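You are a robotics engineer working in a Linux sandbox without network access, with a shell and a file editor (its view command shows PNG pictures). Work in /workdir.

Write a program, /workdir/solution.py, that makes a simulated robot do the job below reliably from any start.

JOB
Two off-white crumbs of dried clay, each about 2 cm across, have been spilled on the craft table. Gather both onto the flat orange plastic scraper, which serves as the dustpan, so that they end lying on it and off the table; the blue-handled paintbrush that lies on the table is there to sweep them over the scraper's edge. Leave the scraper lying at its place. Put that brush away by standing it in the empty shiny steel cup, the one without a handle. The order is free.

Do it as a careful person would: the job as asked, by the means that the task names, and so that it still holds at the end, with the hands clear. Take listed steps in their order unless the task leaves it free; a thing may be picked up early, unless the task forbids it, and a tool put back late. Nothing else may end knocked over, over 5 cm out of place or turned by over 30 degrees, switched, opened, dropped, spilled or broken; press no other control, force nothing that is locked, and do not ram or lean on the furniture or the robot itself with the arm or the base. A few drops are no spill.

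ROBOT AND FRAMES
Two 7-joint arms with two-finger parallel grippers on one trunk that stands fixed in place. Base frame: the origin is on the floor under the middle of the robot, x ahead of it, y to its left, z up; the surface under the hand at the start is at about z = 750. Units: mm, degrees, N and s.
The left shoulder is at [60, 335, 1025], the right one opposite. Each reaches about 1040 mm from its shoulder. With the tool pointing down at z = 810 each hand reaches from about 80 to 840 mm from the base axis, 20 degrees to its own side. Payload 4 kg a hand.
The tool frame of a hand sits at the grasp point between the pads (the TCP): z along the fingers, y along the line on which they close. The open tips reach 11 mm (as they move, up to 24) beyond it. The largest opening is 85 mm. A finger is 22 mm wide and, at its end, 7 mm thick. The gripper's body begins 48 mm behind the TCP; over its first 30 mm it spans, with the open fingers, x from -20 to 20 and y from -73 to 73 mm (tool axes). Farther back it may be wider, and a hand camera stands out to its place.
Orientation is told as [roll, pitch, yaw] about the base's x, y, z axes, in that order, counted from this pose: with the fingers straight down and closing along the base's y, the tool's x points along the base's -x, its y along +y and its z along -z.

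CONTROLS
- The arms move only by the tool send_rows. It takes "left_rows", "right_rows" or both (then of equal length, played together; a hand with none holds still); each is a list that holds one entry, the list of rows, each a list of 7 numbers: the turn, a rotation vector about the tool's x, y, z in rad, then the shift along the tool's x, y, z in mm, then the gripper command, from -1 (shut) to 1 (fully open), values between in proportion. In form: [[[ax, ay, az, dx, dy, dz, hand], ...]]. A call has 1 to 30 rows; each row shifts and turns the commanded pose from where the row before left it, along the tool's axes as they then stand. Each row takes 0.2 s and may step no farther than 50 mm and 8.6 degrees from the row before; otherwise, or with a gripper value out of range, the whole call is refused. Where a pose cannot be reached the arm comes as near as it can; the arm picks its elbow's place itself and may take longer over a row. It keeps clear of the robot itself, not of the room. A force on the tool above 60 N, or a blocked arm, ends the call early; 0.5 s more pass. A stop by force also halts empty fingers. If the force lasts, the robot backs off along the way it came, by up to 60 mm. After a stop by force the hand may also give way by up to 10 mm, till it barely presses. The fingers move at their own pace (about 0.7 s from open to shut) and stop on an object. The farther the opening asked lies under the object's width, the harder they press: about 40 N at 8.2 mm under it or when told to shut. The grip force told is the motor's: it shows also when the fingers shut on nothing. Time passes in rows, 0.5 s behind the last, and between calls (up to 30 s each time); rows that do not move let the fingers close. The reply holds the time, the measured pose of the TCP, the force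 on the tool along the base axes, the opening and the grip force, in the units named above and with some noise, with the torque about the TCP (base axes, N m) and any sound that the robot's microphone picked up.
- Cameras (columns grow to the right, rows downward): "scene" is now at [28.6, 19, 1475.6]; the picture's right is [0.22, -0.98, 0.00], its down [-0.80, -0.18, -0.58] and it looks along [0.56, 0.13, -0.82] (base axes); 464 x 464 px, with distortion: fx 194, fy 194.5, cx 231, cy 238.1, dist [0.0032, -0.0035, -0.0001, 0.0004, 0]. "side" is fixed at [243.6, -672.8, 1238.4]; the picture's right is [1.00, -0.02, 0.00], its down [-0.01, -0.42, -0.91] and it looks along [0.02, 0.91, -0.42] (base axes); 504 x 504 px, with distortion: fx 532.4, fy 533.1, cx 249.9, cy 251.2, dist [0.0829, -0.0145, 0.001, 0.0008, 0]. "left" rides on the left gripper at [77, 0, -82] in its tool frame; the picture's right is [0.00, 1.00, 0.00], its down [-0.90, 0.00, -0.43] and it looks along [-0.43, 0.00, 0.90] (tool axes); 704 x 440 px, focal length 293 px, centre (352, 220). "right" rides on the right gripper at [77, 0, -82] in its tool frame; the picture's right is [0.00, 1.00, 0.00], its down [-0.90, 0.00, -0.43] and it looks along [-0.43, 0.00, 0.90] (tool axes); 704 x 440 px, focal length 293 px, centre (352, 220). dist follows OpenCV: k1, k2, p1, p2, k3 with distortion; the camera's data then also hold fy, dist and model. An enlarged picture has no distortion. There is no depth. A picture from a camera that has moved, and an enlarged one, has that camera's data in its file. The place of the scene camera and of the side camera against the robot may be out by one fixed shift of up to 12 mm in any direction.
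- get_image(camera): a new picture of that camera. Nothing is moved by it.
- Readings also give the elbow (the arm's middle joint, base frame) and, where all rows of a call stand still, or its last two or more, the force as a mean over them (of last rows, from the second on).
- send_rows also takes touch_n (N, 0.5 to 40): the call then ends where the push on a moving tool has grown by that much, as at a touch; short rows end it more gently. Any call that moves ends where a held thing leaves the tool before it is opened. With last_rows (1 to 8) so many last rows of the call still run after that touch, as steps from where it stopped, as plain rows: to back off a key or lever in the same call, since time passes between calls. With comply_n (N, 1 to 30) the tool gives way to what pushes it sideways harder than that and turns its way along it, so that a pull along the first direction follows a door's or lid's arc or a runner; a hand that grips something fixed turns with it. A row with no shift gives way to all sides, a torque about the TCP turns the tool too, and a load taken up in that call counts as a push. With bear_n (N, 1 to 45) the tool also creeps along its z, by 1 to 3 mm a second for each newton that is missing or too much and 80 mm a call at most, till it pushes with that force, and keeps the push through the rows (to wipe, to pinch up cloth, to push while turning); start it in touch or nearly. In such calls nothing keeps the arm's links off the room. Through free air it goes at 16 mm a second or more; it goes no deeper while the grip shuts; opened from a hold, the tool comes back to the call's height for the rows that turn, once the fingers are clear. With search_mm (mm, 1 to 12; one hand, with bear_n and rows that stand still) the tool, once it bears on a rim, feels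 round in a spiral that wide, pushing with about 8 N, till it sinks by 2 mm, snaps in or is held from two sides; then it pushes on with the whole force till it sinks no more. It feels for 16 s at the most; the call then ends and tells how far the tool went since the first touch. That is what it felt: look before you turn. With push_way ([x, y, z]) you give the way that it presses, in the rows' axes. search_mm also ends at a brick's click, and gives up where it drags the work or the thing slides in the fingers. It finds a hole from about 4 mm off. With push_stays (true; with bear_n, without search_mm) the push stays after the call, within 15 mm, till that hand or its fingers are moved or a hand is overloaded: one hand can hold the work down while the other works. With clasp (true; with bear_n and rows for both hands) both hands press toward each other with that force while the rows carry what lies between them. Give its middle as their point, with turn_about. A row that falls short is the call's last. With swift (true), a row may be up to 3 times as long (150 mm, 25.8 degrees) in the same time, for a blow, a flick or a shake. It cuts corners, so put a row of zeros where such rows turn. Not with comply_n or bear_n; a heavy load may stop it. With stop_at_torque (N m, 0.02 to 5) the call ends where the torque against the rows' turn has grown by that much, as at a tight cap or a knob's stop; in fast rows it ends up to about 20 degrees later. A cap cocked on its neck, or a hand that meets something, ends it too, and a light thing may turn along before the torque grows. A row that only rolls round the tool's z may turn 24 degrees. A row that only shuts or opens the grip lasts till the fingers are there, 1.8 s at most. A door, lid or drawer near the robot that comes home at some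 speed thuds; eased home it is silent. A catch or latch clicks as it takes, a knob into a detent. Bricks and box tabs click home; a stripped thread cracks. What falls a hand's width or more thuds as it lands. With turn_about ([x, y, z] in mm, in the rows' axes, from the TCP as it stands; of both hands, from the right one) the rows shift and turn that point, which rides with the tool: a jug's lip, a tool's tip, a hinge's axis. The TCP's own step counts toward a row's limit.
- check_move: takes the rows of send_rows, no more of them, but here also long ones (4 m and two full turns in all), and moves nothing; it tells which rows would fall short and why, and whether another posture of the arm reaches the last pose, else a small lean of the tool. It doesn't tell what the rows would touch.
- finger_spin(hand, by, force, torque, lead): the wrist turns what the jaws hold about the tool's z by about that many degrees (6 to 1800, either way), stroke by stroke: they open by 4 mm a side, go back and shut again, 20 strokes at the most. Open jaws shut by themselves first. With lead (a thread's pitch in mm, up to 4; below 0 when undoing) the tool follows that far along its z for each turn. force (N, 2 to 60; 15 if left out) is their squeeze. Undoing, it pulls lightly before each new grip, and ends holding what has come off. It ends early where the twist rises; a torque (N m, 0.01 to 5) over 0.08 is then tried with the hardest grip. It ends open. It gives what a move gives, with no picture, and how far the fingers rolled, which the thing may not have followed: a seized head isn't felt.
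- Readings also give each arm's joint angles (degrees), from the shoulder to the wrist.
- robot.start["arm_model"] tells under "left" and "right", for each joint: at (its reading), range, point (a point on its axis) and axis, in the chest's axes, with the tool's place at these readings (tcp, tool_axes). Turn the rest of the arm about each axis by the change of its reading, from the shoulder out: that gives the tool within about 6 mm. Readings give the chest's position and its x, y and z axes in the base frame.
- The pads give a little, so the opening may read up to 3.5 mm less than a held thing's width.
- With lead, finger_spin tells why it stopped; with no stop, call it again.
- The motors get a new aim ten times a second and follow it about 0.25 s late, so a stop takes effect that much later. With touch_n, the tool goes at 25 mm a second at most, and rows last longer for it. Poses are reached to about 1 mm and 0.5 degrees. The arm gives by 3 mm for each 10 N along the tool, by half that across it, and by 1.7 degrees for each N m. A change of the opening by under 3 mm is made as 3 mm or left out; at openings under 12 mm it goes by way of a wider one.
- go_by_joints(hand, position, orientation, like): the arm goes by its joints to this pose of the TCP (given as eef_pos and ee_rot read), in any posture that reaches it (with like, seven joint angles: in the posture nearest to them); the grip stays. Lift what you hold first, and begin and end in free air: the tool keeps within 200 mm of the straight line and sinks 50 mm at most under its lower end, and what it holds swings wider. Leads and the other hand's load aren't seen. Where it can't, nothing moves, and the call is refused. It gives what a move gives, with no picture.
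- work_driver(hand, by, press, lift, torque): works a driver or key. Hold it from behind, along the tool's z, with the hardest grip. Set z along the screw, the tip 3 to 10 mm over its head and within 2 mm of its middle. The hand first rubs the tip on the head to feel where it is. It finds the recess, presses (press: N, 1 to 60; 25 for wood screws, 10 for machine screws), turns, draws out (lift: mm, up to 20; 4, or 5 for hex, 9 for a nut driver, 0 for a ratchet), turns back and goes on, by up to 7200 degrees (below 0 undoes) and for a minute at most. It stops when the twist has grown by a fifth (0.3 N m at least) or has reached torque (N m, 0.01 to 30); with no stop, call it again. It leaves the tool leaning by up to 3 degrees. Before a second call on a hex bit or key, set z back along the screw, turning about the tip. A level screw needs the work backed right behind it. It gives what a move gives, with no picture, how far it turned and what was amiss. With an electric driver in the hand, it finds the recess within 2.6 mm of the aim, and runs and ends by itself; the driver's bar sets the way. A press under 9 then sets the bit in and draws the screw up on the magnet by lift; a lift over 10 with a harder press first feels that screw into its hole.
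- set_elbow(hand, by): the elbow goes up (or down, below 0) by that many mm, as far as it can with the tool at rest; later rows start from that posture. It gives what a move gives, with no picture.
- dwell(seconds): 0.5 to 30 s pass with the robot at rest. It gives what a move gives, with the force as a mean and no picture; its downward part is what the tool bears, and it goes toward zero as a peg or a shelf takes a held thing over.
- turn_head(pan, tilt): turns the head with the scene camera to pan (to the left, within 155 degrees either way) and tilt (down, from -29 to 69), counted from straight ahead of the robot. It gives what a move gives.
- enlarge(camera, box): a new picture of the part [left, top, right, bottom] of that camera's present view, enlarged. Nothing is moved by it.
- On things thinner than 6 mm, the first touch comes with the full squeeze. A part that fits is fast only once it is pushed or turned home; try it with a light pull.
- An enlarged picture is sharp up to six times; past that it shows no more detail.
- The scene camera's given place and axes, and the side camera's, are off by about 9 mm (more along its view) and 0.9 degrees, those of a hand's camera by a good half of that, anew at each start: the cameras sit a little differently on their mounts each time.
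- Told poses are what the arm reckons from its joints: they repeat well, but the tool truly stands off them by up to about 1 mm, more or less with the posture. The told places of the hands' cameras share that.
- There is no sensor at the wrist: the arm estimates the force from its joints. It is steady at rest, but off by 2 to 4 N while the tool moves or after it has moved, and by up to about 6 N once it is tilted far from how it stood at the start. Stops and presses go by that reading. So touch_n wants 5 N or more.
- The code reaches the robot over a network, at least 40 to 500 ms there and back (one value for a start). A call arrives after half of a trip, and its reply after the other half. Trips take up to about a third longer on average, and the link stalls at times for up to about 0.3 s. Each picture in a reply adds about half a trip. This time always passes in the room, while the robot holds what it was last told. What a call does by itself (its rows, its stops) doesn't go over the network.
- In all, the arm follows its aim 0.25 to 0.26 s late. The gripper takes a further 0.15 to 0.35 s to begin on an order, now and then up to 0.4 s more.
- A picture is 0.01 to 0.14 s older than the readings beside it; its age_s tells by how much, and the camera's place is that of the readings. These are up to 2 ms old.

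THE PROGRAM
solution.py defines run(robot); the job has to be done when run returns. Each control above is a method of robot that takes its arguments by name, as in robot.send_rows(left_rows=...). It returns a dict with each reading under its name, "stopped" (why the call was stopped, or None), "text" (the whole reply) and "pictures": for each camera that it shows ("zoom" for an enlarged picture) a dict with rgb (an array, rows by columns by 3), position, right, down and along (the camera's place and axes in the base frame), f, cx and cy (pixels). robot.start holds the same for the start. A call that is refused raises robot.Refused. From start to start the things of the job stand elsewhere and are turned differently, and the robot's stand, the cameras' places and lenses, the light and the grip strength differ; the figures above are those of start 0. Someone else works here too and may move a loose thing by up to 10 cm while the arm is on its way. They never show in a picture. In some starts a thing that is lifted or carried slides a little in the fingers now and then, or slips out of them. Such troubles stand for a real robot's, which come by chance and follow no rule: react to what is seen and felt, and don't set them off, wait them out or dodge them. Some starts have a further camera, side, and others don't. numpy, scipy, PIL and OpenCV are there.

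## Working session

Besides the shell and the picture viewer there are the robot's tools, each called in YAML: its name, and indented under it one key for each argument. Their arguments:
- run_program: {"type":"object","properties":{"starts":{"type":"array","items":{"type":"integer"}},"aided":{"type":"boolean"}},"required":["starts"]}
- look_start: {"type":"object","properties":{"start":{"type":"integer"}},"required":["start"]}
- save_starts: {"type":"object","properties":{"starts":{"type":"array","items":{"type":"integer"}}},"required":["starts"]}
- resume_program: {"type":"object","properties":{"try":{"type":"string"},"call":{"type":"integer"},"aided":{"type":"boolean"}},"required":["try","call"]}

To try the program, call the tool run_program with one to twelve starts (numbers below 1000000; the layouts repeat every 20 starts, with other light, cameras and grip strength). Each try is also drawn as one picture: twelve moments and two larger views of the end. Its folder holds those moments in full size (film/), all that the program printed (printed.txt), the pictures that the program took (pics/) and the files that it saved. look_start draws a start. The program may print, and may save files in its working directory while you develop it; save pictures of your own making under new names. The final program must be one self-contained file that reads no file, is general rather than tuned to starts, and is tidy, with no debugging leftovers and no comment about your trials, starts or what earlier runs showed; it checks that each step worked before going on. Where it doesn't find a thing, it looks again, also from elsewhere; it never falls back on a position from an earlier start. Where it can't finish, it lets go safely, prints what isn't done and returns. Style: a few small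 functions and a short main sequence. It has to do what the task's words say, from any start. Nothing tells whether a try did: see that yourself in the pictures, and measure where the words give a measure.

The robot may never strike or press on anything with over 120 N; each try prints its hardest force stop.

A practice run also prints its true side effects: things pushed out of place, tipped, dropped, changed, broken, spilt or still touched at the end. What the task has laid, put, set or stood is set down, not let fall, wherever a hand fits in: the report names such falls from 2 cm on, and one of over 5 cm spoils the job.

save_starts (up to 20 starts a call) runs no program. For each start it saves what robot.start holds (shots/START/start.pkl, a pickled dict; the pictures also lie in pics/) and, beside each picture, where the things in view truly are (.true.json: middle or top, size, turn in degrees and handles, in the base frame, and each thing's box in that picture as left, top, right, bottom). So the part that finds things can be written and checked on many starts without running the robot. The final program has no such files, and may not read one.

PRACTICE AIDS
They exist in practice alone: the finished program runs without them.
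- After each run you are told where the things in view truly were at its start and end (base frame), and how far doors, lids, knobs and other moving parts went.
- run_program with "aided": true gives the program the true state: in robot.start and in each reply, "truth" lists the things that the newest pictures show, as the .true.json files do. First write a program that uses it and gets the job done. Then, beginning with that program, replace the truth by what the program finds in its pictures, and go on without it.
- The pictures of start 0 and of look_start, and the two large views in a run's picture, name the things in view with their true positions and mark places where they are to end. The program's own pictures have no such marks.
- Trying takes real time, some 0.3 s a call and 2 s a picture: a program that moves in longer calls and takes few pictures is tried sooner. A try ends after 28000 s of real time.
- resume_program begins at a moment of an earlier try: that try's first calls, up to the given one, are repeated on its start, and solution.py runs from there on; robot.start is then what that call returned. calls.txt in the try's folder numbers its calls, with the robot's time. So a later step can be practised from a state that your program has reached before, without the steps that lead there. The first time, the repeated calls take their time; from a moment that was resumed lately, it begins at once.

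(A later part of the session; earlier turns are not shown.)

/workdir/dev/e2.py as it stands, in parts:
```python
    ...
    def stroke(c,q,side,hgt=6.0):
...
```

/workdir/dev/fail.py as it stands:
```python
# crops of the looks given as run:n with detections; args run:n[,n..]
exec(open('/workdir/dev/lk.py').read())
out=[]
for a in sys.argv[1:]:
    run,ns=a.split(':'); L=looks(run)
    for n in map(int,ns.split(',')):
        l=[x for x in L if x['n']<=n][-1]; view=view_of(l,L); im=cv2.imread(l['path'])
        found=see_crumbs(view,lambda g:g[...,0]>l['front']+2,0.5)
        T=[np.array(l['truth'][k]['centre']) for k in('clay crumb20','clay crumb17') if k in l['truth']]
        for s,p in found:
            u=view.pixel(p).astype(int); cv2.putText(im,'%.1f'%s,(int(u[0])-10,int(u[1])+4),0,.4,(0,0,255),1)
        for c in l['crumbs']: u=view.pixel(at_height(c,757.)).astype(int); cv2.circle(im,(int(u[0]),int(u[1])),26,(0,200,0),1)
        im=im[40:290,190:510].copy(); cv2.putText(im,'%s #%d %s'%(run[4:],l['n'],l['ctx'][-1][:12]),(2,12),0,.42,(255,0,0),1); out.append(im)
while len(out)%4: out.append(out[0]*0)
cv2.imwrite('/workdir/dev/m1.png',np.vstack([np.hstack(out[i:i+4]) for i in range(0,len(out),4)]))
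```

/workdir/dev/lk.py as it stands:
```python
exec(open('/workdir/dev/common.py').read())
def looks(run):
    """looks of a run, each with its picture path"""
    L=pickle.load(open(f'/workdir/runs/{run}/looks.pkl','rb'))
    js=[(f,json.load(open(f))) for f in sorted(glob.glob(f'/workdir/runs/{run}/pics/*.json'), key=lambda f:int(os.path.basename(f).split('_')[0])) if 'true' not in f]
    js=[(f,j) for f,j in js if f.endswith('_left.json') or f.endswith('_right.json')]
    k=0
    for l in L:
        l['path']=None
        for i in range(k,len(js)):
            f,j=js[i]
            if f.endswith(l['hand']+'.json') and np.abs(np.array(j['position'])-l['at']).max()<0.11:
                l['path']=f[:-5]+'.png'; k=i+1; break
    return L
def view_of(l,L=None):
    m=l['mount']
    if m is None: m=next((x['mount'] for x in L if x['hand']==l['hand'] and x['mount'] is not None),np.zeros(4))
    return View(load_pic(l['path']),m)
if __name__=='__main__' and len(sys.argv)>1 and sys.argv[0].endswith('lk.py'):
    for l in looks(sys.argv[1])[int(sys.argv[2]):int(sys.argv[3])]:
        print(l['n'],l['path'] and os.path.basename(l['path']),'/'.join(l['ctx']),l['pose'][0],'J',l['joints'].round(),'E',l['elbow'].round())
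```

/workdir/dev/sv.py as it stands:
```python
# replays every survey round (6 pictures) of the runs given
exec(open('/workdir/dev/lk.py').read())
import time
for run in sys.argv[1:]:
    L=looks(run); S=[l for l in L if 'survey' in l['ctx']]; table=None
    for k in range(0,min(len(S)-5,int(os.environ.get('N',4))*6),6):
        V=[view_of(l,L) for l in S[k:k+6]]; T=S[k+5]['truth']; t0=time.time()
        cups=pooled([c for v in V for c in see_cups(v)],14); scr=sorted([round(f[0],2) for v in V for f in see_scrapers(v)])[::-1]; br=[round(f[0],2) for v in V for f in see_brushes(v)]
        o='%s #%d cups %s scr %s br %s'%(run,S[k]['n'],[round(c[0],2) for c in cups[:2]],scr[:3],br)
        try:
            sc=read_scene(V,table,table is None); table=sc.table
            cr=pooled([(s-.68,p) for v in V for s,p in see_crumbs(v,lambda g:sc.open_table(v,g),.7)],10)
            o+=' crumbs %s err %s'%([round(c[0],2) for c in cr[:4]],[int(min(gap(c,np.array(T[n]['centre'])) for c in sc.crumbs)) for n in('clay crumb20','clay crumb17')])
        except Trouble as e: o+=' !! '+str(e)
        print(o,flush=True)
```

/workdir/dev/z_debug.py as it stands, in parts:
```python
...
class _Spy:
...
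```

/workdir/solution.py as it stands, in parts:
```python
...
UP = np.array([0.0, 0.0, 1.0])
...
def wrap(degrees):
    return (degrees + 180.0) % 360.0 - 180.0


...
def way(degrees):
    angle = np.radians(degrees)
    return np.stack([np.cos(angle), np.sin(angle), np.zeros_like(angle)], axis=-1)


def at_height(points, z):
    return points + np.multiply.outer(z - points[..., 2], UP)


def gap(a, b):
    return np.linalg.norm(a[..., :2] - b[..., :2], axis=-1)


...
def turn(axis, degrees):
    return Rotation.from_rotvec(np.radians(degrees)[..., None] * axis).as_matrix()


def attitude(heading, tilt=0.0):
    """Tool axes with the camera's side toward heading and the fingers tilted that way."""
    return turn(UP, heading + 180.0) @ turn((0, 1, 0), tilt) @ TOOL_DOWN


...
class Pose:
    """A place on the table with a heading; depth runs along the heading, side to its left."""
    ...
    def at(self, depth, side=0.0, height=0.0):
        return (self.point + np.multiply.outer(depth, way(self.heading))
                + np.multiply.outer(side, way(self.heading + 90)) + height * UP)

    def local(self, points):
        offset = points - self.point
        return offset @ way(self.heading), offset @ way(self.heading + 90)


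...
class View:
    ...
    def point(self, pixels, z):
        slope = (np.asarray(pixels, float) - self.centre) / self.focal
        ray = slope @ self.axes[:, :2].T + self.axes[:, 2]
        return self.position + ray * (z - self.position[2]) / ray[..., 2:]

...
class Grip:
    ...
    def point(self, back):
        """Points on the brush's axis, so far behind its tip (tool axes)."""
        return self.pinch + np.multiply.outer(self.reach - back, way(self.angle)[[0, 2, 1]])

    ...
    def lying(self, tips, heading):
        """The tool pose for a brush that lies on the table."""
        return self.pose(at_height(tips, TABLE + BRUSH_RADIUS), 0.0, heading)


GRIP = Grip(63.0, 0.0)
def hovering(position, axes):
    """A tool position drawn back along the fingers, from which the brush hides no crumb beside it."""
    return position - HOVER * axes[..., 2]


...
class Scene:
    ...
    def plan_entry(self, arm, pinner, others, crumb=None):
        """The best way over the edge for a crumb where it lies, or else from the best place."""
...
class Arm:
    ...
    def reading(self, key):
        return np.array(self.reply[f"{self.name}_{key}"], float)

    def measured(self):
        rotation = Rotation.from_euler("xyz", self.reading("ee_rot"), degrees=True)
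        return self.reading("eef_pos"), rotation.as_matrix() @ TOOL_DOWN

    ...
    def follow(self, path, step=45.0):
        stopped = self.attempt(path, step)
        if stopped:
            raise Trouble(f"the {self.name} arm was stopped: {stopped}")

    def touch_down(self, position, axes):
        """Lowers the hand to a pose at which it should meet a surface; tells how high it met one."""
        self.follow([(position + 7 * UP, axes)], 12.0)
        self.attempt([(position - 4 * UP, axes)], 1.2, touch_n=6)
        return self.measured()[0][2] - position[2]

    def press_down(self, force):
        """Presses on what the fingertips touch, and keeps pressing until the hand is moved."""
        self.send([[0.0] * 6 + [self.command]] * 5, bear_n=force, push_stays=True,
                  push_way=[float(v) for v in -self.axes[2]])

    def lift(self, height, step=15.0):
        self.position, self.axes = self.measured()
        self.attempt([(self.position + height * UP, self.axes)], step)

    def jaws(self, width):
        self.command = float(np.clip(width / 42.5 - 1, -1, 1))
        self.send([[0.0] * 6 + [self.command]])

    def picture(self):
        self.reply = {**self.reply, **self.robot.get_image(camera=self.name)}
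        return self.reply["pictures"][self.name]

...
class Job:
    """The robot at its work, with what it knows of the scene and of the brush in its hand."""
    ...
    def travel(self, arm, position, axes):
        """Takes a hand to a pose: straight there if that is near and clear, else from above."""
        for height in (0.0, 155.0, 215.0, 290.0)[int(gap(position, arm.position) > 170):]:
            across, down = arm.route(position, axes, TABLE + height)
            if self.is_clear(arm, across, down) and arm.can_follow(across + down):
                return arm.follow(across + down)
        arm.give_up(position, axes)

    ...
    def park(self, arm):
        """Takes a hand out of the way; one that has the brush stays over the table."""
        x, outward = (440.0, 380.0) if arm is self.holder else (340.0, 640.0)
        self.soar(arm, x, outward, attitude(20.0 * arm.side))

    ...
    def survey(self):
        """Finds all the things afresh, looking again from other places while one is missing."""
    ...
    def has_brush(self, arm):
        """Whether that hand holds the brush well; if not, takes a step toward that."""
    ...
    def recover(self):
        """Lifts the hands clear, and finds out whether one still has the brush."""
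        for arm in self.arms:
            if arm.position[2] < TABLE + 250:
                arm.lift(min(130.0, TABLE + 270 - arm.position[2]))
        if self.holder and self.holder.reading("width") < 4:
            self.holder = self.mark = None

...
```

View /workdir/dev/m1.png

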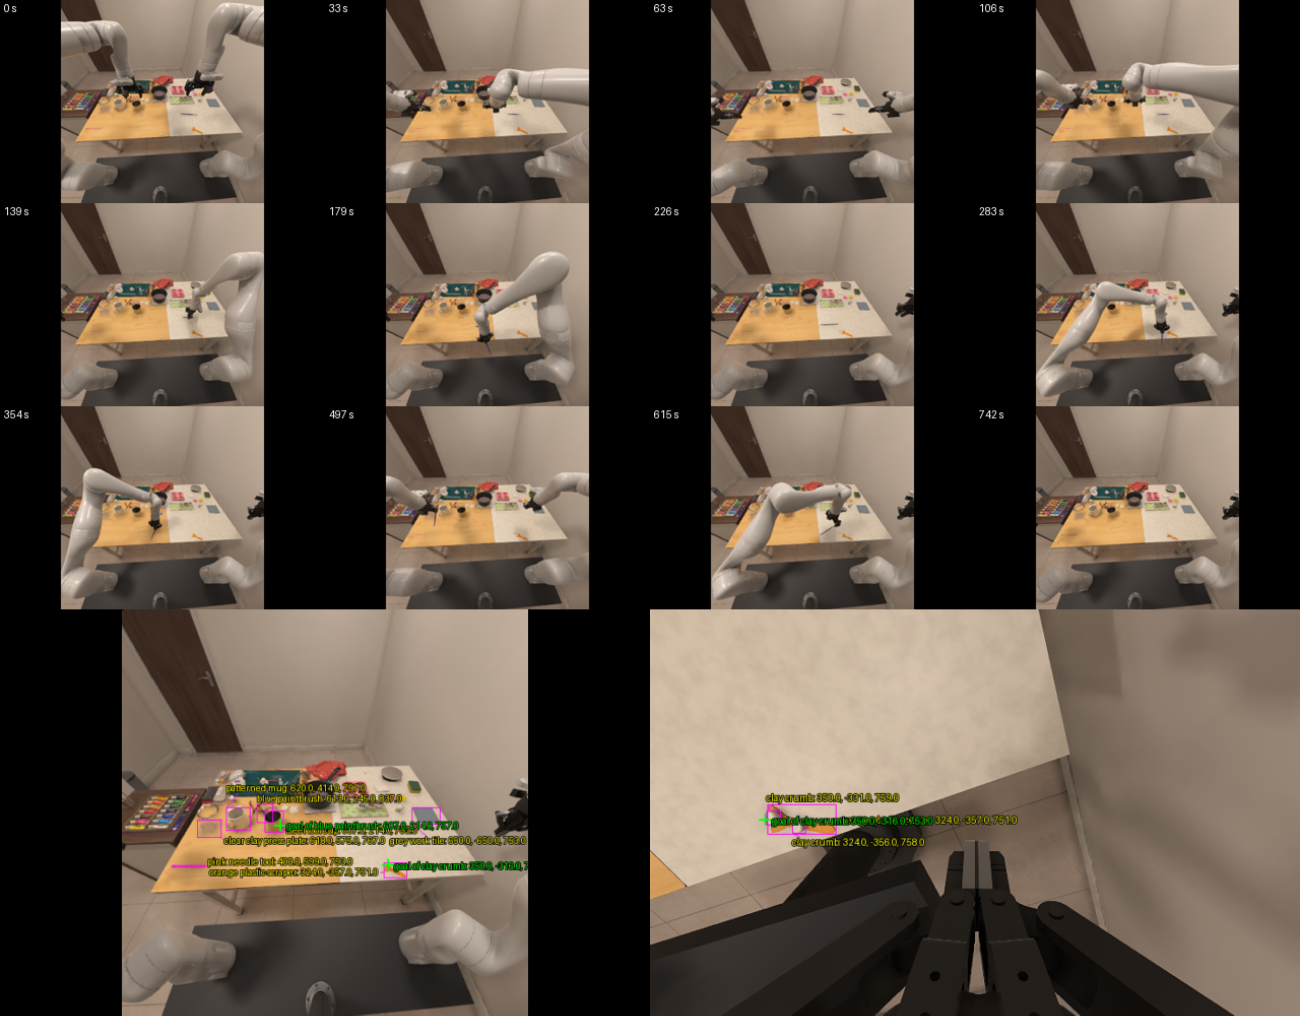

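```bash
cd /workdir
cat > dev/rig.py <<'EOF'

def run(robot):
    global CONTACT, SLOPE
    robot = _Spy(robot)
    job = Job(robot); job.survey()
    sc = job.scene; L, R = min([job.arms, job.arms[::-1]], key=lambda p: sc.plan_entry(*p, []).cost); T = _S['truth']
    seed = int(abs(robot.start['left_eef_pos'][1]) * 10); rng = np.random.default_rng(seed)
    res = open('res.txt', 'w'); names = ['clay crumb20', 'clay crumb17']
    def sync():
        s = T['orange plastic scraper']; sc.scraper = Pose(np.array(s['centre']) - 48.5 * way(s['yaw']), s['yaw'])
        sc.crumbs = [at_height(np.array(T[n]['centre']), 757.0) for n in names]
    job.make_ready = lambda arm, *p: job.park(arm.partner)
    def find_brush(arm, grip):
        p, a = grip.lying(sc.brush.at(175), sc.brush.heading); job.travel(arm, p + 50 * UP, a); arm.picture()
        b = T['blue paintbrush']; return grip.lying(np.array(b['centre']) + 86 * way(b['yaw']), b['yaw'])
    job.find_brush = find_brush
    def slope():
        b = T['blue paintbrush']; p, A = L.measured(); f, t = b['foot_top_z']
        return np.sign((t + f) / 2 - (p + A @ GRIP.pinch)[2]) * np.degrees(np.arcsin(np.clip((t - f - 6) / 175, -1, 1)))
    def carry(k, goal, drop):
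        A = attitude(0.0, 0.0); sync(); c = sc.crumbs[k]
        R.jaws(40); job.travel(R, at_height(c, 830.0), A); R.picture(); sync(); c = sc.crumbs[k]
        z = 750 + 24.3 + (T[names[k]]['foot_top_z'][0] > 750.5) * 1.5
        R.follow([(at_height(c, 800.0), A), (at_height(c, z), A)], 15.0); R.jaws(13 - 2 * k)
        B = turn(way(rng.uniform(0, 360)), 40.0) @ A if drop else turn(UP, rng.uniform(-45, 45)) @ A
        R.follow([(at_height(c, 820.0), A), (at_height(goal, 820.0), B)], 40.0)
        R.follow([(at_height(goal, 800.0 if drop else 774.8), B)], 20.0); R.jaws(40)
        R.follow([(at_height(goal, 840.0), B), (at_height(goal, 850.0), A)], 40.0); R.picture(); sync()
    home = [np.array([max(sc.table.front + 130, 380.0), float(np.clip(sc.scraper.point[1] + 170, -200, 100)) + 45 * k, 757.0]) for k in (0, 1)]
    order = [(v, k) for v in VARIANTS for k in (0, 1)]; order = [order[i] for i in rng.permutation(len(order))]
    for name, k in order[:COUNT]:
        V = dict(BASE, **VARIANTS[name])
        try:
            CONTACT, SLOPE = 18.0, 8.0
            job.mark = None
            for _ in range(3):
                if job.has_brush(L): break
            job.park(L); sync()
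            for j in (1 - k, k):
                if gap(sc.crumbs[j], sc.scraper.at(10)) < 70 and (j != k or T[names[j]]['tilt'] > 12): carry(j, home[j], T[names[j]]['tilt'] > 12)
            for _ in range(2):
                if T[names[k]]['tilt'] > 12: carry(k, home[k], True)
            CONTACT, SLOPE = V['contact'], V['slope']
            entry = sc.plan_entry(L, R, []); side, roll = entry.stroke.side, entry.stroke.roll
            carry(k, sc.scraper.at(-21, side * V['off']), False); job.park(R)
            d0, s0 = sc.scraper.local(sc.crumbs[k]); before = sc.scraper; t0 = T[names[k]]['tilt']
            head = sc.scraper.heading; line = Pose(sc.scraper.at(0, s0), head)
            def pose(d, h): return GRIP.pose(line.at(d, 0, h), CONTACT, head + (90 - V['toe']) * side, SLOPE, roll)
            first, axes = pose(d0 - 20, V['rise'][0][1])
            job.travel(L, hovering(first + 3 * UP, axes), axes)
            R.jaws(0); job.travel(R, entry.position + 25 * UP, entry.axes); R.touch_down(entry.position, entry.axes); R.press_down(18)
            L.follow([(first, axes)], 12.0)
            pts = [pose(-21.5 + on, h)[0] for on, h in V['rise']]
            L.follow([(p, axes) for p in pts], V['step']); force = np.linalg.norm(L.reading('force'))
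            back = pts[-1] - 5 * way(head)
            L.follow([(back, axes), (hovering(back, axes), axes), (hovering(first + 3 * UP, axes), axes)], 15.0); L.picture(); sync()
            piv = slope(); R.lift(25); job.park(R); L.picture(); sync()
            d, s = sc.scraper.local(sc.crumbs[k]); c = T[names[k]]
            print(name, k, L.name[0], 'r%d' % (roll * side), 't0=%d' % t0, 'from %.0f %.0f' % (d0, s0 * side), 'land %.0f %.0f' % (d, s * side), 'foot %d t %d' % (c['foot_top_z'][0] - 750, c['tilt']),
                  'slope %.0f' % piv, 'F %.0f' % force, 'S %.0f %.0f' % (gap(before.point, sc.scraper.point), wrap(sc.scraper.heading - before.heading)), file=res, flush=True)
        except Exception as e:
            print(name, k, 'ERR', repr(e)[:100], file=res, flush=True)
            try:
                job.recover(); job.survey(); sc = job.scene
            except Exception: break
EOF
cat > dev/variants.py <<'EOF'
COUNT = 16
BASE = dict(rise=[(4, 4.5), (15, 10.5), (27, 12)], contact=18.0, slope=8.0, toe=0.0, step=12.6, off=-4)
VARIANTS = {'C': {}, 'short': dict(rise=[(4, 4.5), (15, 10.5), (20, 11.5)]), 'high': dict(rise=[(4, 4.5), (15, 11), (24, 18)]),
            'later': dict(rise=[(7, 4.5), (17, 11), (24, 13)]), 'c27': dict(contact=27.0, slope=4.0), 'level': dict(slope=2.5),
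            'toe': dict(toe=14.0), 'slow': dict(step=6.0)}
EOF
echo 'cd /workdir; cat dev/[a-d]_*.py dev/z_debug.py dev/rig.py dev/variants.py > solution.py; python -m py_compile solution.py' > dev/rig.sh; sh dev/rig.sh
```

```text
(no output)
```

run_program:
  starts: [0,9,13,19,12,18]
  aided: true

```text
start 0: the program ran to its end; ended at 1623 s after 1022 calls; force stops 0; side effects: blue brush is still touched; picture: runs/022_start0/film.png
truly, at the start (base frame, mm): blue paintbrush middle [463.0, 31.0, 754.0], turned -80.0 degrees; clay crumb middle [350.0, 45.0, 757.0], turned -141.0 degrees; orange plastic scraper middle [351.0, -141.0, 751.0], turned 57.0 degrees; clay crumb middle [344.0, 93.0, 756.0], turned -99.0 degrees; steel tool cup middle [475.0, 196.0, 795.0], turned -116.0 degrees; clay berry pot middle [663.0, -228.0, 775.0], turned 170.0 degrees; checked drying tray middle [660.0, -240.0, 754.0], turned 90.0 degrees; clay pebble pot middle [669.0, -284.0, 775.0], turned 130.0 degrees
truly, at the end (base frame, mm): blue paintbrush middle [273.0, -136.0, 791.0], turned -42.0 degrees; clay crumb middle [357.0, -134.0, 759.0], turned 108.0 degrees; orange plastic scraper middle [385.0, -113.0, 751.0], turned 47.0 degrees; clay crumb middle [381.0, 33.0, 756.0], turned -125.0 degrees; steel tool cup middle [475.0, 196.0, 795.0], turned -116.0 degrees; pink needle tool middle [350.0, 649.0, 753.0], turned 90.0 degrees; clear clay press plate middle [568.0, 625.0, 767.0], turned 98.0 degrees; clay berry pot middle [663.0, -228.0, 775.0], turned 170.0 degrees; patterned mug middle [570.0, 464.0, 797.0], turned 150.0 degrees; checked drying tray middle [660.0, -240.0, 754.0], turned 90.0 degrees; clay pebble pot middle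 [669.0, -284.0, 775.0], turned 130.0 degrees; clay flower pot middle [675.0, -340.0, 775.0], turned 90.0 degrees; thick wire coil middle [692.0, 682.0, 755.0], turned 90.0 degrees
truly, parts that move: long-nose pliers handle turns from 0 (shut) to 14 (open) degrees: -0 at the start, -0 to -0 on the way, -0 at the end

start 9: the program ran to its end; ended at 1417 s after 826 calls; force stops 0; side effects: crumb on the floor; blue brush is still touched; picture: runs/022_start9/film.png
truly, at the start (base frame, mm): blue paintbrush middle [501.0, 82.0, 754.0], turned 118.0 degrees; clay crumb middle [559.0, -24.0, 757.0], turned 49.0 degrees; orange plastic scraper middle [344.0, 122.0, 751.0], turned 137.0 degrees; clay crumb middle [493.0, -54.0, 756.0], turned 172.0 degrees; steel tool cup middle [529.0, 253.0, 795.0], turned -117.0 degrees; clay berry pot middle [663.0, -228.0, 775.0], turned 170.0 degrees; peach clay ball middle [662.0, 310.0, 765.0]; checked drying tray middle [660.0, -240.0, 754.0], turned 90.0 degrees; patterned mug middle [570.0, 463.0, 797.0], turned 150.0 degrees; crumpled tissue middle [682.0, 176.0, 760.0]; clay pebble pot middle [669.0, -284.0, 775.0], turned 130.0 degrees; small wire coil middle [664.0, 308.0, 755.0], turned 90.0 degrees; white clay disc middle [698.0, 233.0, 754.0]; black saucepan middle [805.0, -21.0, 817.0], turned -36.0 degrees
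truly, at the end (base frame, mm): blue paintbrush middle [433.0, 340.0, 997.0], turned 0.0 degrees; clay crumb middle [394.0, 108.0, 757.0], turned -150.0 degrees; orange plastic scraper middle [347.0, 105.0, 751.0], turned 147.0 degrees; clay crumb middle [12.0, -618.0, 6.0], turned -48.0 degrees; steel tool cup middle [529.0, 253.0, 795.0], turned -117.0 degrees; patterned mug middle [570.0, 463.0, 797.0], turned 150.0 degrees; unpainted puppy figurine middle [638.0, -450.0, 776.0], turned 100.0 degrees; peach clay ball middle [662.0, 310.0, 765.0]; clay flower pot middle [675.0, -340.0, 775.0], turned 90.0 degrees; clay pebble pot middle [669.0, -284.0, 775.0], turned 130.0 degrees; yellow clay punch middle [673.0, 378.0, 763.0], turned 90.0 degrees; small wire coil middle [664.0, 308.0, 755.0], turned 90.0 degrees; red clay punch middle [678.0, 366.0, 763.0], turned 90.0 degrees; clay berry pot middle [663.0, -228.0, 775.0], turned 170.0 degrees; small clear box middle [675.0, 372.0, 759.0], turned 125.0 degrees; checked drying tray middle [660.0, -240.0, 754.0], turned 90.0 degrees
truly, parts that move: long-nose pliers handle turns from 0 (shut) to 14 (open) degrees: -0 at the start, -0 to -0 on the way, -0 at the end

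start 13: the program ran to its end; ended at 1754 s after 1014 calls; force stops 0; side effects: blue brush is still touched; picture: runs/022_start13/film.png
truly, at the start (base frame, mm): blue paintbrush middle [520.0, 33.0, 754.0], turned 6.0 degrees; clay crumb middle [360.0, 139.0, 757.0], turned -133.0 degrees; orange plastic scraper middle [356.0, -123.0, 751.0], turned 114.0 degrees; clay crumb middle [440.0, -156.0, 756.0], turned 87.0 degrees; steel tool cup middle [546.0, 253.0, 795.0], turned -54.0 degrees; patterned mug middle [620.0, 413.0, 797.0], turned 150.0 degrees; peach clay ball middle [712.0, 260.0, 765.0]; yellow clay punch middle [723.0, 328.0, 763.0], turned 90.0 degrees; red clay punch middle [728.0, 316.0, 763.0], turned 90.0 degrees; pink needle tool middle [400.0, 599.0, 753.0], turned 90.0 degrees; small wire coil middle [714.0, 258.0, 755.0], turned 90.0 degrees; small clear box middle [725.0, 322.0, 759.0], turned 125.0 degrees; clear clay press plate middle [618.0, 575.0, 767.0], turned 98.0 degrees; clay berry pot middle [713.0, -278.0, 775.0], turned 170.0 degrees; sealed white clay pack middle [732.0, 469.0, 757.0]
truly, at the end (base frame, mm): blue paintbrush middle [329.0, -241.0, 791.0], turned 24.0 degrees; clay crumb middle [440.0, 41.0, 757.0], turned -61.0 degrees; orange plastic scraper middle [355.0, -127.0, 751.0], turned 114.0 degrees; clay crumb middle [352.0, -153.0, 757.0], turned -89.0 degrees; steel tool cup middle [546.0, 253.0, 795.0], turned -54.0 degrees; pink needle tool middle [400.0, 599.0, 753.0], turned 90.0 degrees; clay berry pot middle [713.0, -278.0, 775.0], turned 170.0 degrees; checked drying tray middle [710.0, -290.0, 754.0], turned 90.0 degrees; clear clay press plate middle [618.0,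 575.0, 767.0], turned 98.0 degrees; unpainted puppy figurine middle [688.0, -500.0, 776.0], turned 100.0 degrees; patterned mug middle [620.0, 413.0, 797.0], turned 150.0 degrees
truly, parts that move: long-nose pliers handle turns from 0 (shut) to 14 (open) degrees: -0 at the start, -0 to -0 on the way, -0 at the end

start 19: the program ran to its end; ended at 1860 s after 1134 calls; force stops 0; side effects: blue brush is still touched; picture: runs/022_start19/film.png
truly, at the start (base frame, mm): blue paintbrush middle [359.0, 142.0, 754.0], turned 91.0 degrees; clay crumb middle [488.0, 199.0, 757.0], turned -147.0 degrees; orange plastic scraper middle [309.0, -187.0, 751.0], turned 123.0 degrees; clay crumb middle [261.0, 92.0, 756.0], turned 123.0 degrees; steel tool cup middle [549.0, 73.0, 795.0], turned 171.0 degrees; patterned mug middle [570.0, 414.0, 797.0], turned 150.0 degrees; peach clay ball middle [662.0, 261.0, 765.0]; yellow clay punch middle [672.0, 328.0, 763.0], turned 90.0 degrees; red clay punch middle [677.0, 317.0, 763.0], turned 90.0 degrees; small clear box middle [675.0, 322.0, 759.0], turned 125.0 degrees; small wire coil middle [664.0, 258.0, 755.0], turned 90.0 degrees
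truly, at the end (base frame, mm): blue paintbrush middle [411.0, -255.0, 785.0], turned -142.0 degrees; clay crumb middle [501.0, 48.0, 756.0], turned -101.0 degrees; orange plastic scraper middle [305.0, -210.0, 751.0], turned 125.0 degrees; clay crumb middle [327.0, -229.0, 758.0], turned -16.0 degrees; steel tool cup middle [549.0, 73.0, 795.0], turned 171.0 degrees; clay berry pot middle [663.0, -278.0, 775.0], turned 170.0 degrees; checked drying tray middle [660.0, -290.0, 754.0], turned 90.0 degrees; pink needle tool middle [350.0, 599.0, 753.0], turned 90.0 degrees; clay pebble pot middle [669.0, -334.0, 775.0], turned 130.0 degrees; clay flower pot middle [675.0, -390.0, 775.0], turned 90.0 degrees; clear clay press plate middle [568.0, 575.0, 767.0], turned 98.0 degrees; patterned mug middle [570.0, 414.0, 797.0], turned 150.0 degrees; pink paint dish middle [745.0, -485.0, 756.0], turned 90.0 degrees; white tile middle [738.0, -28.0, 755.0], turned 93.0 degrees; white paint tube middle [590.0, 848.0, 751.0], turned 85.0 degrees; grey work tile middle [600.0, -650.0, 753.0], turned 85.0 degrees
truly, parts that move: long-nose pliers handle turns from 0 (shut) to 14 (open) degrees: -0 at the start, -0 to -0 on the way, -0 at the end

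start 12: the program ran to its end; ended at 800 s after 369 calls; force stops 0; side effects: blank puppy was pushed out of place; blue brush is still touched; picture: runs/022_start12/film.png
truly, at the start (base frame, mm): blue paintbrush middle [506.0, -321.0, 754.0], turned -97.0 degrees; clay crumb middle [528.0, 182.0, 757.0], turned -56.0 degrees; orange plastic scraper middle [324.0, -356.0, 751.0], turned -122.0 degrees; clay crumb middle [311.0, -26.0, 756.0], turned -2.0 degrees; steel tool cup middle [607.0, 214.0, 795.0], turned 94.0 degrees; patterned mug middle [620.0, 414.0, 797.0], turned 150.0 degrees; peach clay ball middle [712.0, 261.0, 765.0]
truly, at the end (base frame, mm): blue paintbrush middle [433.0, 340.0, 997.0], turned 0.0 degrees; clay crumb middle [332.0, -294.0, 757.0], turned -38.0 degrees; orange plastic scraper middle [321.0, -352.0, 751.0], turned -120.0 degrees; clay crumb middle [429.0, -95.0, 756.0], turned -56.0 degrees; steel tool cup middle [607.0, 214.0, 795.0], turned 94.0 degrees; patterned mug middle [620.0, 414.0, 797.0], turned 150.0 degrees; pink needle tool middle [400.0, 599.0, 753.0], turned 90.0 degrees; clay pebble pot middle [719.0, -334.0, 775.0], turned 130.0 degrees; clay berry pot middle [713.0, -278.0, 775.0], turned 170.0 degrees; peach clay ball middle [712.0, 261.0, 765.0]; clay flower pot middle [725.0, -390.0, 775.0], turned 90.0 degrees; yellow clay punch middle [722.0, 328.0, 763.0], turned 90.0 degrees; checked drying tray middle [710.0, -290.0, 754.0], turned 90.0 degrees; red clay punch middle [727.0, 317.0, 763.0], turned 90.0 degrees; small clear box middle [725.0, 322.0, 759.0], turned 125.0 degrees; unpainted puppy figurine middle [702.0, -492.0, 776.0], turned 39.0 degrees
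truly, parts that move: long-nose pliers handle turns from 0 (shut) to 14 (open) degrees: -0 at the start, -0 to -0 on the way, -0 at the end; turntable wheel turns from 0 (shut) to 360 (open) degrees: -0 at the start, -0 to -0 on the way, -0 at the end

start 18: the program ran to its end; ended at 1780 s after 1067 calls; force stops 0; side effects: blue brush is still touched; picture: runs/022_start18/film.png
truly, at the start (base frame, mm): blue paintbrush middle [357.0, 92.0, 754.0], turned -163.0 degrees; clay crumb middle [620.0, -108.0, 757.0], turned 5.0 degrees; orange plastic scraper middle [387.0, -203.0, 751.0], turned 162.0 degrees; clay crumb middle [540.0, -106.0, 756.0], turned -59.0 degrees; steel tool cup middle [578.0, 94.0, 795.0], turned -171.0 degrees; clay berry pot middle [713.0, -278.0, 775.0], turned 170.0 degrees; checked drying tray middle [710.0, -290.0, 754.0], turned 90.0 degrees; clay pebble pot middle [719.0, -334.0, 775.0], turned 130.0 degrees; clay flower pot middle [725.0, -390.0, 775.0], turned 90.0 degrees; unpainted puppy figurine middle [688.0, -500.0, 776.0], turned 100.0 degrees; black saucepan middle [855.0, -71.0, 817.0], turned -36.0 degrees
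truly, at the end (base frame, mm): blue paintbrush middle [449.0, -279.0, 788.0], turned 80.0 degrees; clay crumb middle [413.0, -45.0, 756.0], turned -25.0 degrees; orange plastic scraper middle [368.0, -201.0, 751.0], turned 170.0 degrees; clay crumb middle [402.0, -211.0, 758.0], turned -143.0 degrees; steel tool cup middle [578.0, 94.0, 795.0], turned -171.0 degrees; clay berry pot middle [713.0, -278.0, 775.0], turned 170.0 degrees; checked drying tray middle [710.0, -290.0, 754.0], turned 90.0 degrees; clay pebble pot middle [719.0, -334.0, 775.0], turned 130.0 degrees; pink needle tool middle [400.0, 599.0, 753.0], turned 90.0 degrees; unpainted puppy figurine middle [688.0, -500.0, 776.0], turned 100.0 degrees; clear clay press plate middle [618.0, 575.0, 767.0], turned 98.0 degrees; white tile middle [788.0, -28.0, 755.0], turned 93.0 degrees; pink paint dish middle [795.0, -485.0, 756.0], turned 90.0 degrees; black saucepan middle [855.0, -71.0, 817.0], turned -36.0 degrees; pink cloud mould middle [888.0, -272.0, 762.0], turned 90.0 degrees; patterned mug middle [620.0, 414.0, 797.0], turned 150.0 degrees
```

```bash
cd /workdir; for s in 0 9 13 19 12 18; do echo "== $s"; cat runs/022_start$s/res.txt | cut -c1-170; done; cat dev/variants.py
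```

```text
== 0
c27 1 r r0 t0=1 from -20 -4 land 16 -10 foot -4 t 144 slope 9 F 5 S 2 -1
short 0 r r0 t0=0 from -21 -5 land -17 2 foot 0 t 0 slope 5 F 5 S 2 0
high 1 r r0 t0=1 from -24 -3 land -11 -2 foot 0 t 1 slope 4 F 2 S 2 -2
high 0 r r0 t0=0 from -24 -2 land 1 -3 foot 2 t 0 slope 6 F 2 S 1 0
level 0 r r0 t0=0 from -23 -4 land 14 6 foot -3 t 148 slope 3 F 2 S 2 0
slow 1 r r0 t0=1 from -25 -4 land 15 2 foot -3 t 153 slope 2 F 1 S 1 -1
toe 1 r r0 t0=144 from -23 -2 land 34 -29 foot -6 t 144 slope 9 F 1 S 0 0
later 1 r r0 t0=1 from -26 -4 land 11 -10 foot -3 t 127 slope 5 F 2 S 2 -1
short 1 r r0 t0=1 from -20 -4 land 11 -4 foot -3 t 153 slope 3 F 4 S 2 0
later 0 r r0 t0=0 from -20 -4 land 13 -13 foot -3 t 153 slope 3 F 3 S 4 2
C 1 r r0 t0=145 from -25 -1 land 14 -7 foot 2 t 1 slope 7 F 2 S 0 0
level 1 ERR Trouble('the left arm was stopped: it fell short')
C 0 r r0 t0=0 from -25 -3 land 16 -7 foot -3 t 153 slope 5 F 1 S 4 -3
toe 0 r r0 t0=144 from -24 -3 land 10 -31 foot -7 t 144 slope 10 F 1 S 0 0
c27 0 r r0 t0=144 from -26 -4 land 15 9 foot 2 t 0 slope 6 F 2 S 0 0
slow 0 r r0 t0=0 from -22 -4 land 14 -6 foot -3 t 153 slope 3 F 1 S 2 -1
== 9
toe 1 ERR OutOfReach('the right arm cannot get to a pose')
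slow 0 l r-18 t0=0 from -22 -5 land 33 27 foot 0 t 0 slope 4 F 4 S 2 -1
toe 0 ERR OutOfReach('the right arm cannot get to a pose')
later 0 l r-18 t0=0 from -16 -10 land 34 -47 foot 0 t 0 slope 3 F 2 S 2 1
short 1 ERR Trouble('the right arm was stopped: it fell short')
c27 1 ERR Trouble('the right arm was stopped: it fell short')
C 0 l r-18 t0=0 from -23 -5 land 20 0 foot -3 t 153 slope 5 F 5 S 1 0
high 1 l r-18 t0=1 from -21 -5 land 20 -32 foot -6 t 144 slope 3 F 3 S 0 0
later 1 l r-18 t0=1 from -20 -4 land 15 -5 foot -3 t 153 slope 3 F 4 S 2 0
C 1 ERR Trouble('the right arm was stopped: it fell short')
short 0 l r0 t0=144 from -22 -1 land 38 33 foot -6 t 145 slope 8 F 1 S 1 -1
level 0 l r0 t0=0 from -21 -3 land 20 3 foot -4 t 144 slope -9 F 2 S 1 -1
slow 1 ERR OutOfReach('the right arm cannot get to a pose')
== 13
later 1 r r0 t0=1 from -23 -7 land 15 -5 foot -3 t 153 slope 3 F 1 S 0 0
C 1 r r0 t0=1 from -26 -7 land 10 -7 foot -4 t 144 slope 4 F 1 S 0 0
toe 1 r r0 t0=1 from -21 -6 land 3 -9 foot -1 t 92 slope 2 F 1 S 2 -1
level 0 r r0 t0=0 from -23 -7 land 16 -5 foot -4 t 144 slope -10 F 2 S 3 -2
c27 1 r r0 t0=1 from -27 -8 land 18 -4 foot -3 t 127 slope 8 F 1 S 0 0
level 1 r r0 t0=153 from -34 -7 land 15 -5 foot 2 t 1 slope 4 F 1 S 1 0
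slow 0 r r0 t0=153 from -19 -3 land 15 -6 foot -1 t 110 slope 10 F 2 S 0 0
high 1 ERR Trouble('the left arm was stopped: stopped in row 2 (left hand): the held thing left the tool; the c
short 0 r r0 t0=145 from -23 -11 land 9 -8 foot -2 t 108 slope 10 F 1 S 0 0
C 0 r r0 t0=144 from -25 -7 land 26 -2 foot 2 t 0 slope 9 F 2 S 1 0
short 1 r r0 t0=1 from -23 -2 land -16 -7 foot 0 t 1 slope 3 F 2 S 1 0
high 0 r r0 t0=0 from -25 -9 land 11 -27 foot -6 t 142 slope 2 F 1 S 1 0
c27 0 ERR Trouble('the left arm was stopped: it fell short')
later 0 ERR Trouble('the left arm was stopped: it fell short')
toe 0 ERR Trouble('the left arm was stopped: it fell short')
slow 1 r r0 t0=1 from -26 -6 land 26 -13 foot -3 t 110 slope 4 F 1 S 0 0
== 19
slow 1 r r0 t0=1 from -24 -8 land 13 -7 foot -3 t 153 slope 2 F 4 S 1 0
C 0 r r0 t0=0 from -24 -4 land 14 -4 foot -3 t 153 slope 3 F 2 S 0 0
toe 0 r r0 t0=0 from -25 -6 land 47 -26 foot 0 t 0 slope 6 F 2 S 1 0
short 1 r r0 t0=127 from -20 -3 land 8 -3 foot -2 t 148 slope 9 F 2 S 1 0
toe 1 r r0 t0=144 from -24 -7 land 11 -14 foot -1 t 108 slope 9 F 1 S 2 -1
level 1 ERR Trouble('the left arm was stopped: it fell short')
short 0 r r0 t0=0 from -22 -5 land -19 0 foot 0 t 0 slope 3 F 3 S 1 0
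high 1 r r0 t0=128 from -25 -4 land 7 1 foot -4 t 144 slope 10 F 2 S 1 0
slow 0 r r0 t0=0 from -22 -6 land 16 -2 foot -3 t 153 slope 3 F 3 S 0 0
c27 0 r r-18 t0=0 from -23 -2 land 16 -5 foot -3 t 153 slope 5 F 3 S 1 0
C 1 r r0 t0=153 from -21 -2 land 16 -7 foot 2 t 1 slope 9 F 3 S 2 -1
later 1 r r0 t0=1 from -21 -9 land 23 -17 foot -6 t 110 slope 1 F 3 S 0 0
later 0 r r0 t0=0 from -22 -4 land 15 -6 foot -3 t 153 slope 4 F 2 S 0 0
high 0 r r0 t0=145 from -31 -8 land 9 -3 foot 2 t 0 slope 9 F 3 S 1 0
level 0 r r-18 t0=0 from -26 -2 land 22 -5 foot -4 t 145 slope -10 F 4 S 0 0
c27 1 r r-18 t0=1 from -23 -4 land 20 -7 foot -3 t 145 slope 8 F 5 S 1 0
== 12
high 1 l r-18 t0=1 from -26 -5 land -15 -2 foot 0 t 1 slope 3 F 2 S 1 0
slow 0 l r-18 t0=0 from -28 -5 land -15 25 foot -6 t 127 slope 5 F 5 S 1 0
C 1 ERR Trouble('the right arm was stopped: it fell short')
short 0 l r-18 t0=153 from -21 -5 land 7 -6 foot -3 t 87 slope 9 F 1 S 0 0
c27 0 ERR Trouble('the right arm was stopped: stopped in row 4 (right hand): the held thing left the tool; the
== 18
C 1 r r0 t0=1 from -22 -4 land 13 -1 foot -4 t 144 slope 2 F 2 S 1 0
later 0 r r0 t0=0 from -21 -5 land 19 -0 foot -4 t 144 slope 4 F 2 S 0 0
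toe 1 r r0 t0=1 from -20 -3 land 36 -30 foot 0 t 1 slope 3 F 1 S 0 1
toe 0 r r0 t0=0 from -27 -1 land -14 -6 foot 0 t 0 slope 3 F 5 S 3 3
c27 0 r r-18 t0=0 from -19 7 land 19 5 foot -4 t 144 slope -9 F 3 S 0 0
short 1 r r-18 t0=1 from -25 -6 land -18 -1 foot 0 t 1 slope 3 F 4 S 1 0
high 0 r r-18 t0=145 from -24 -6 land 12 -9 foot -3 t 87 slope 10 F 1 S 1 0
slow 1 r r-18 t0=1 from -27 -9 land 10 -3 foot -4 t 144 slope 3 F 2 S 1 0
high 1 r r0 t0=1 from -24 -5 land 16 5 foot -4 t 144 slope 3 F 1 S 1 0
slow 0 r r0 t0=0 from -20 -4 land 13 -1 foot -4 t 144 slope 3 F 2 S 0 0
C 0 r r0 t0=144 from -22 -2 land 17 -12 foot 2 t 0 slope 10 F 3 S 0 0
later 1 ERR Trouble('the left arm was stopped: it fell short')
level 0 r r0 t0=0 from -22 -5 land 16 -6 foot -3 t 153 slope -10 F 1 S 1 0
level 1 ERR Trouble('the left arm was stopped: it fell short')
short 0 r r0 t0=0 from -21 -4 land 17 4 foot -3 t 153 slope 6 F 3 S 0 0
c27 1 r r0 t0=1 from -26 -6 land 13 -4 foot -3 t 153 slope 7 F 3 S 1 0
COUNT = 16
BASE = dict(rise=[(4, 4.5), (15, 10.5), (27, 12)], contact=18.0, slope=8.0, toe=0.0, step=12.6, off=-4)
VARIANTS = {'C': {}, 'short': dict(rise=[(4, 4.5), (15, 10.5), (20, 11.5)]), 'high': dict(rise=[(4, 4.5), (15, 11), (24, 18)]),
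            'later': dict(rise=[(7, 4.5), (17, 11), (24, 13)]), 'c27': dict(contact=27.0, slope=4.0), 'level': dict(slope=2.5),
            'toe': dict(toe=14.0), 'slow': dict(step=6.0)}
```

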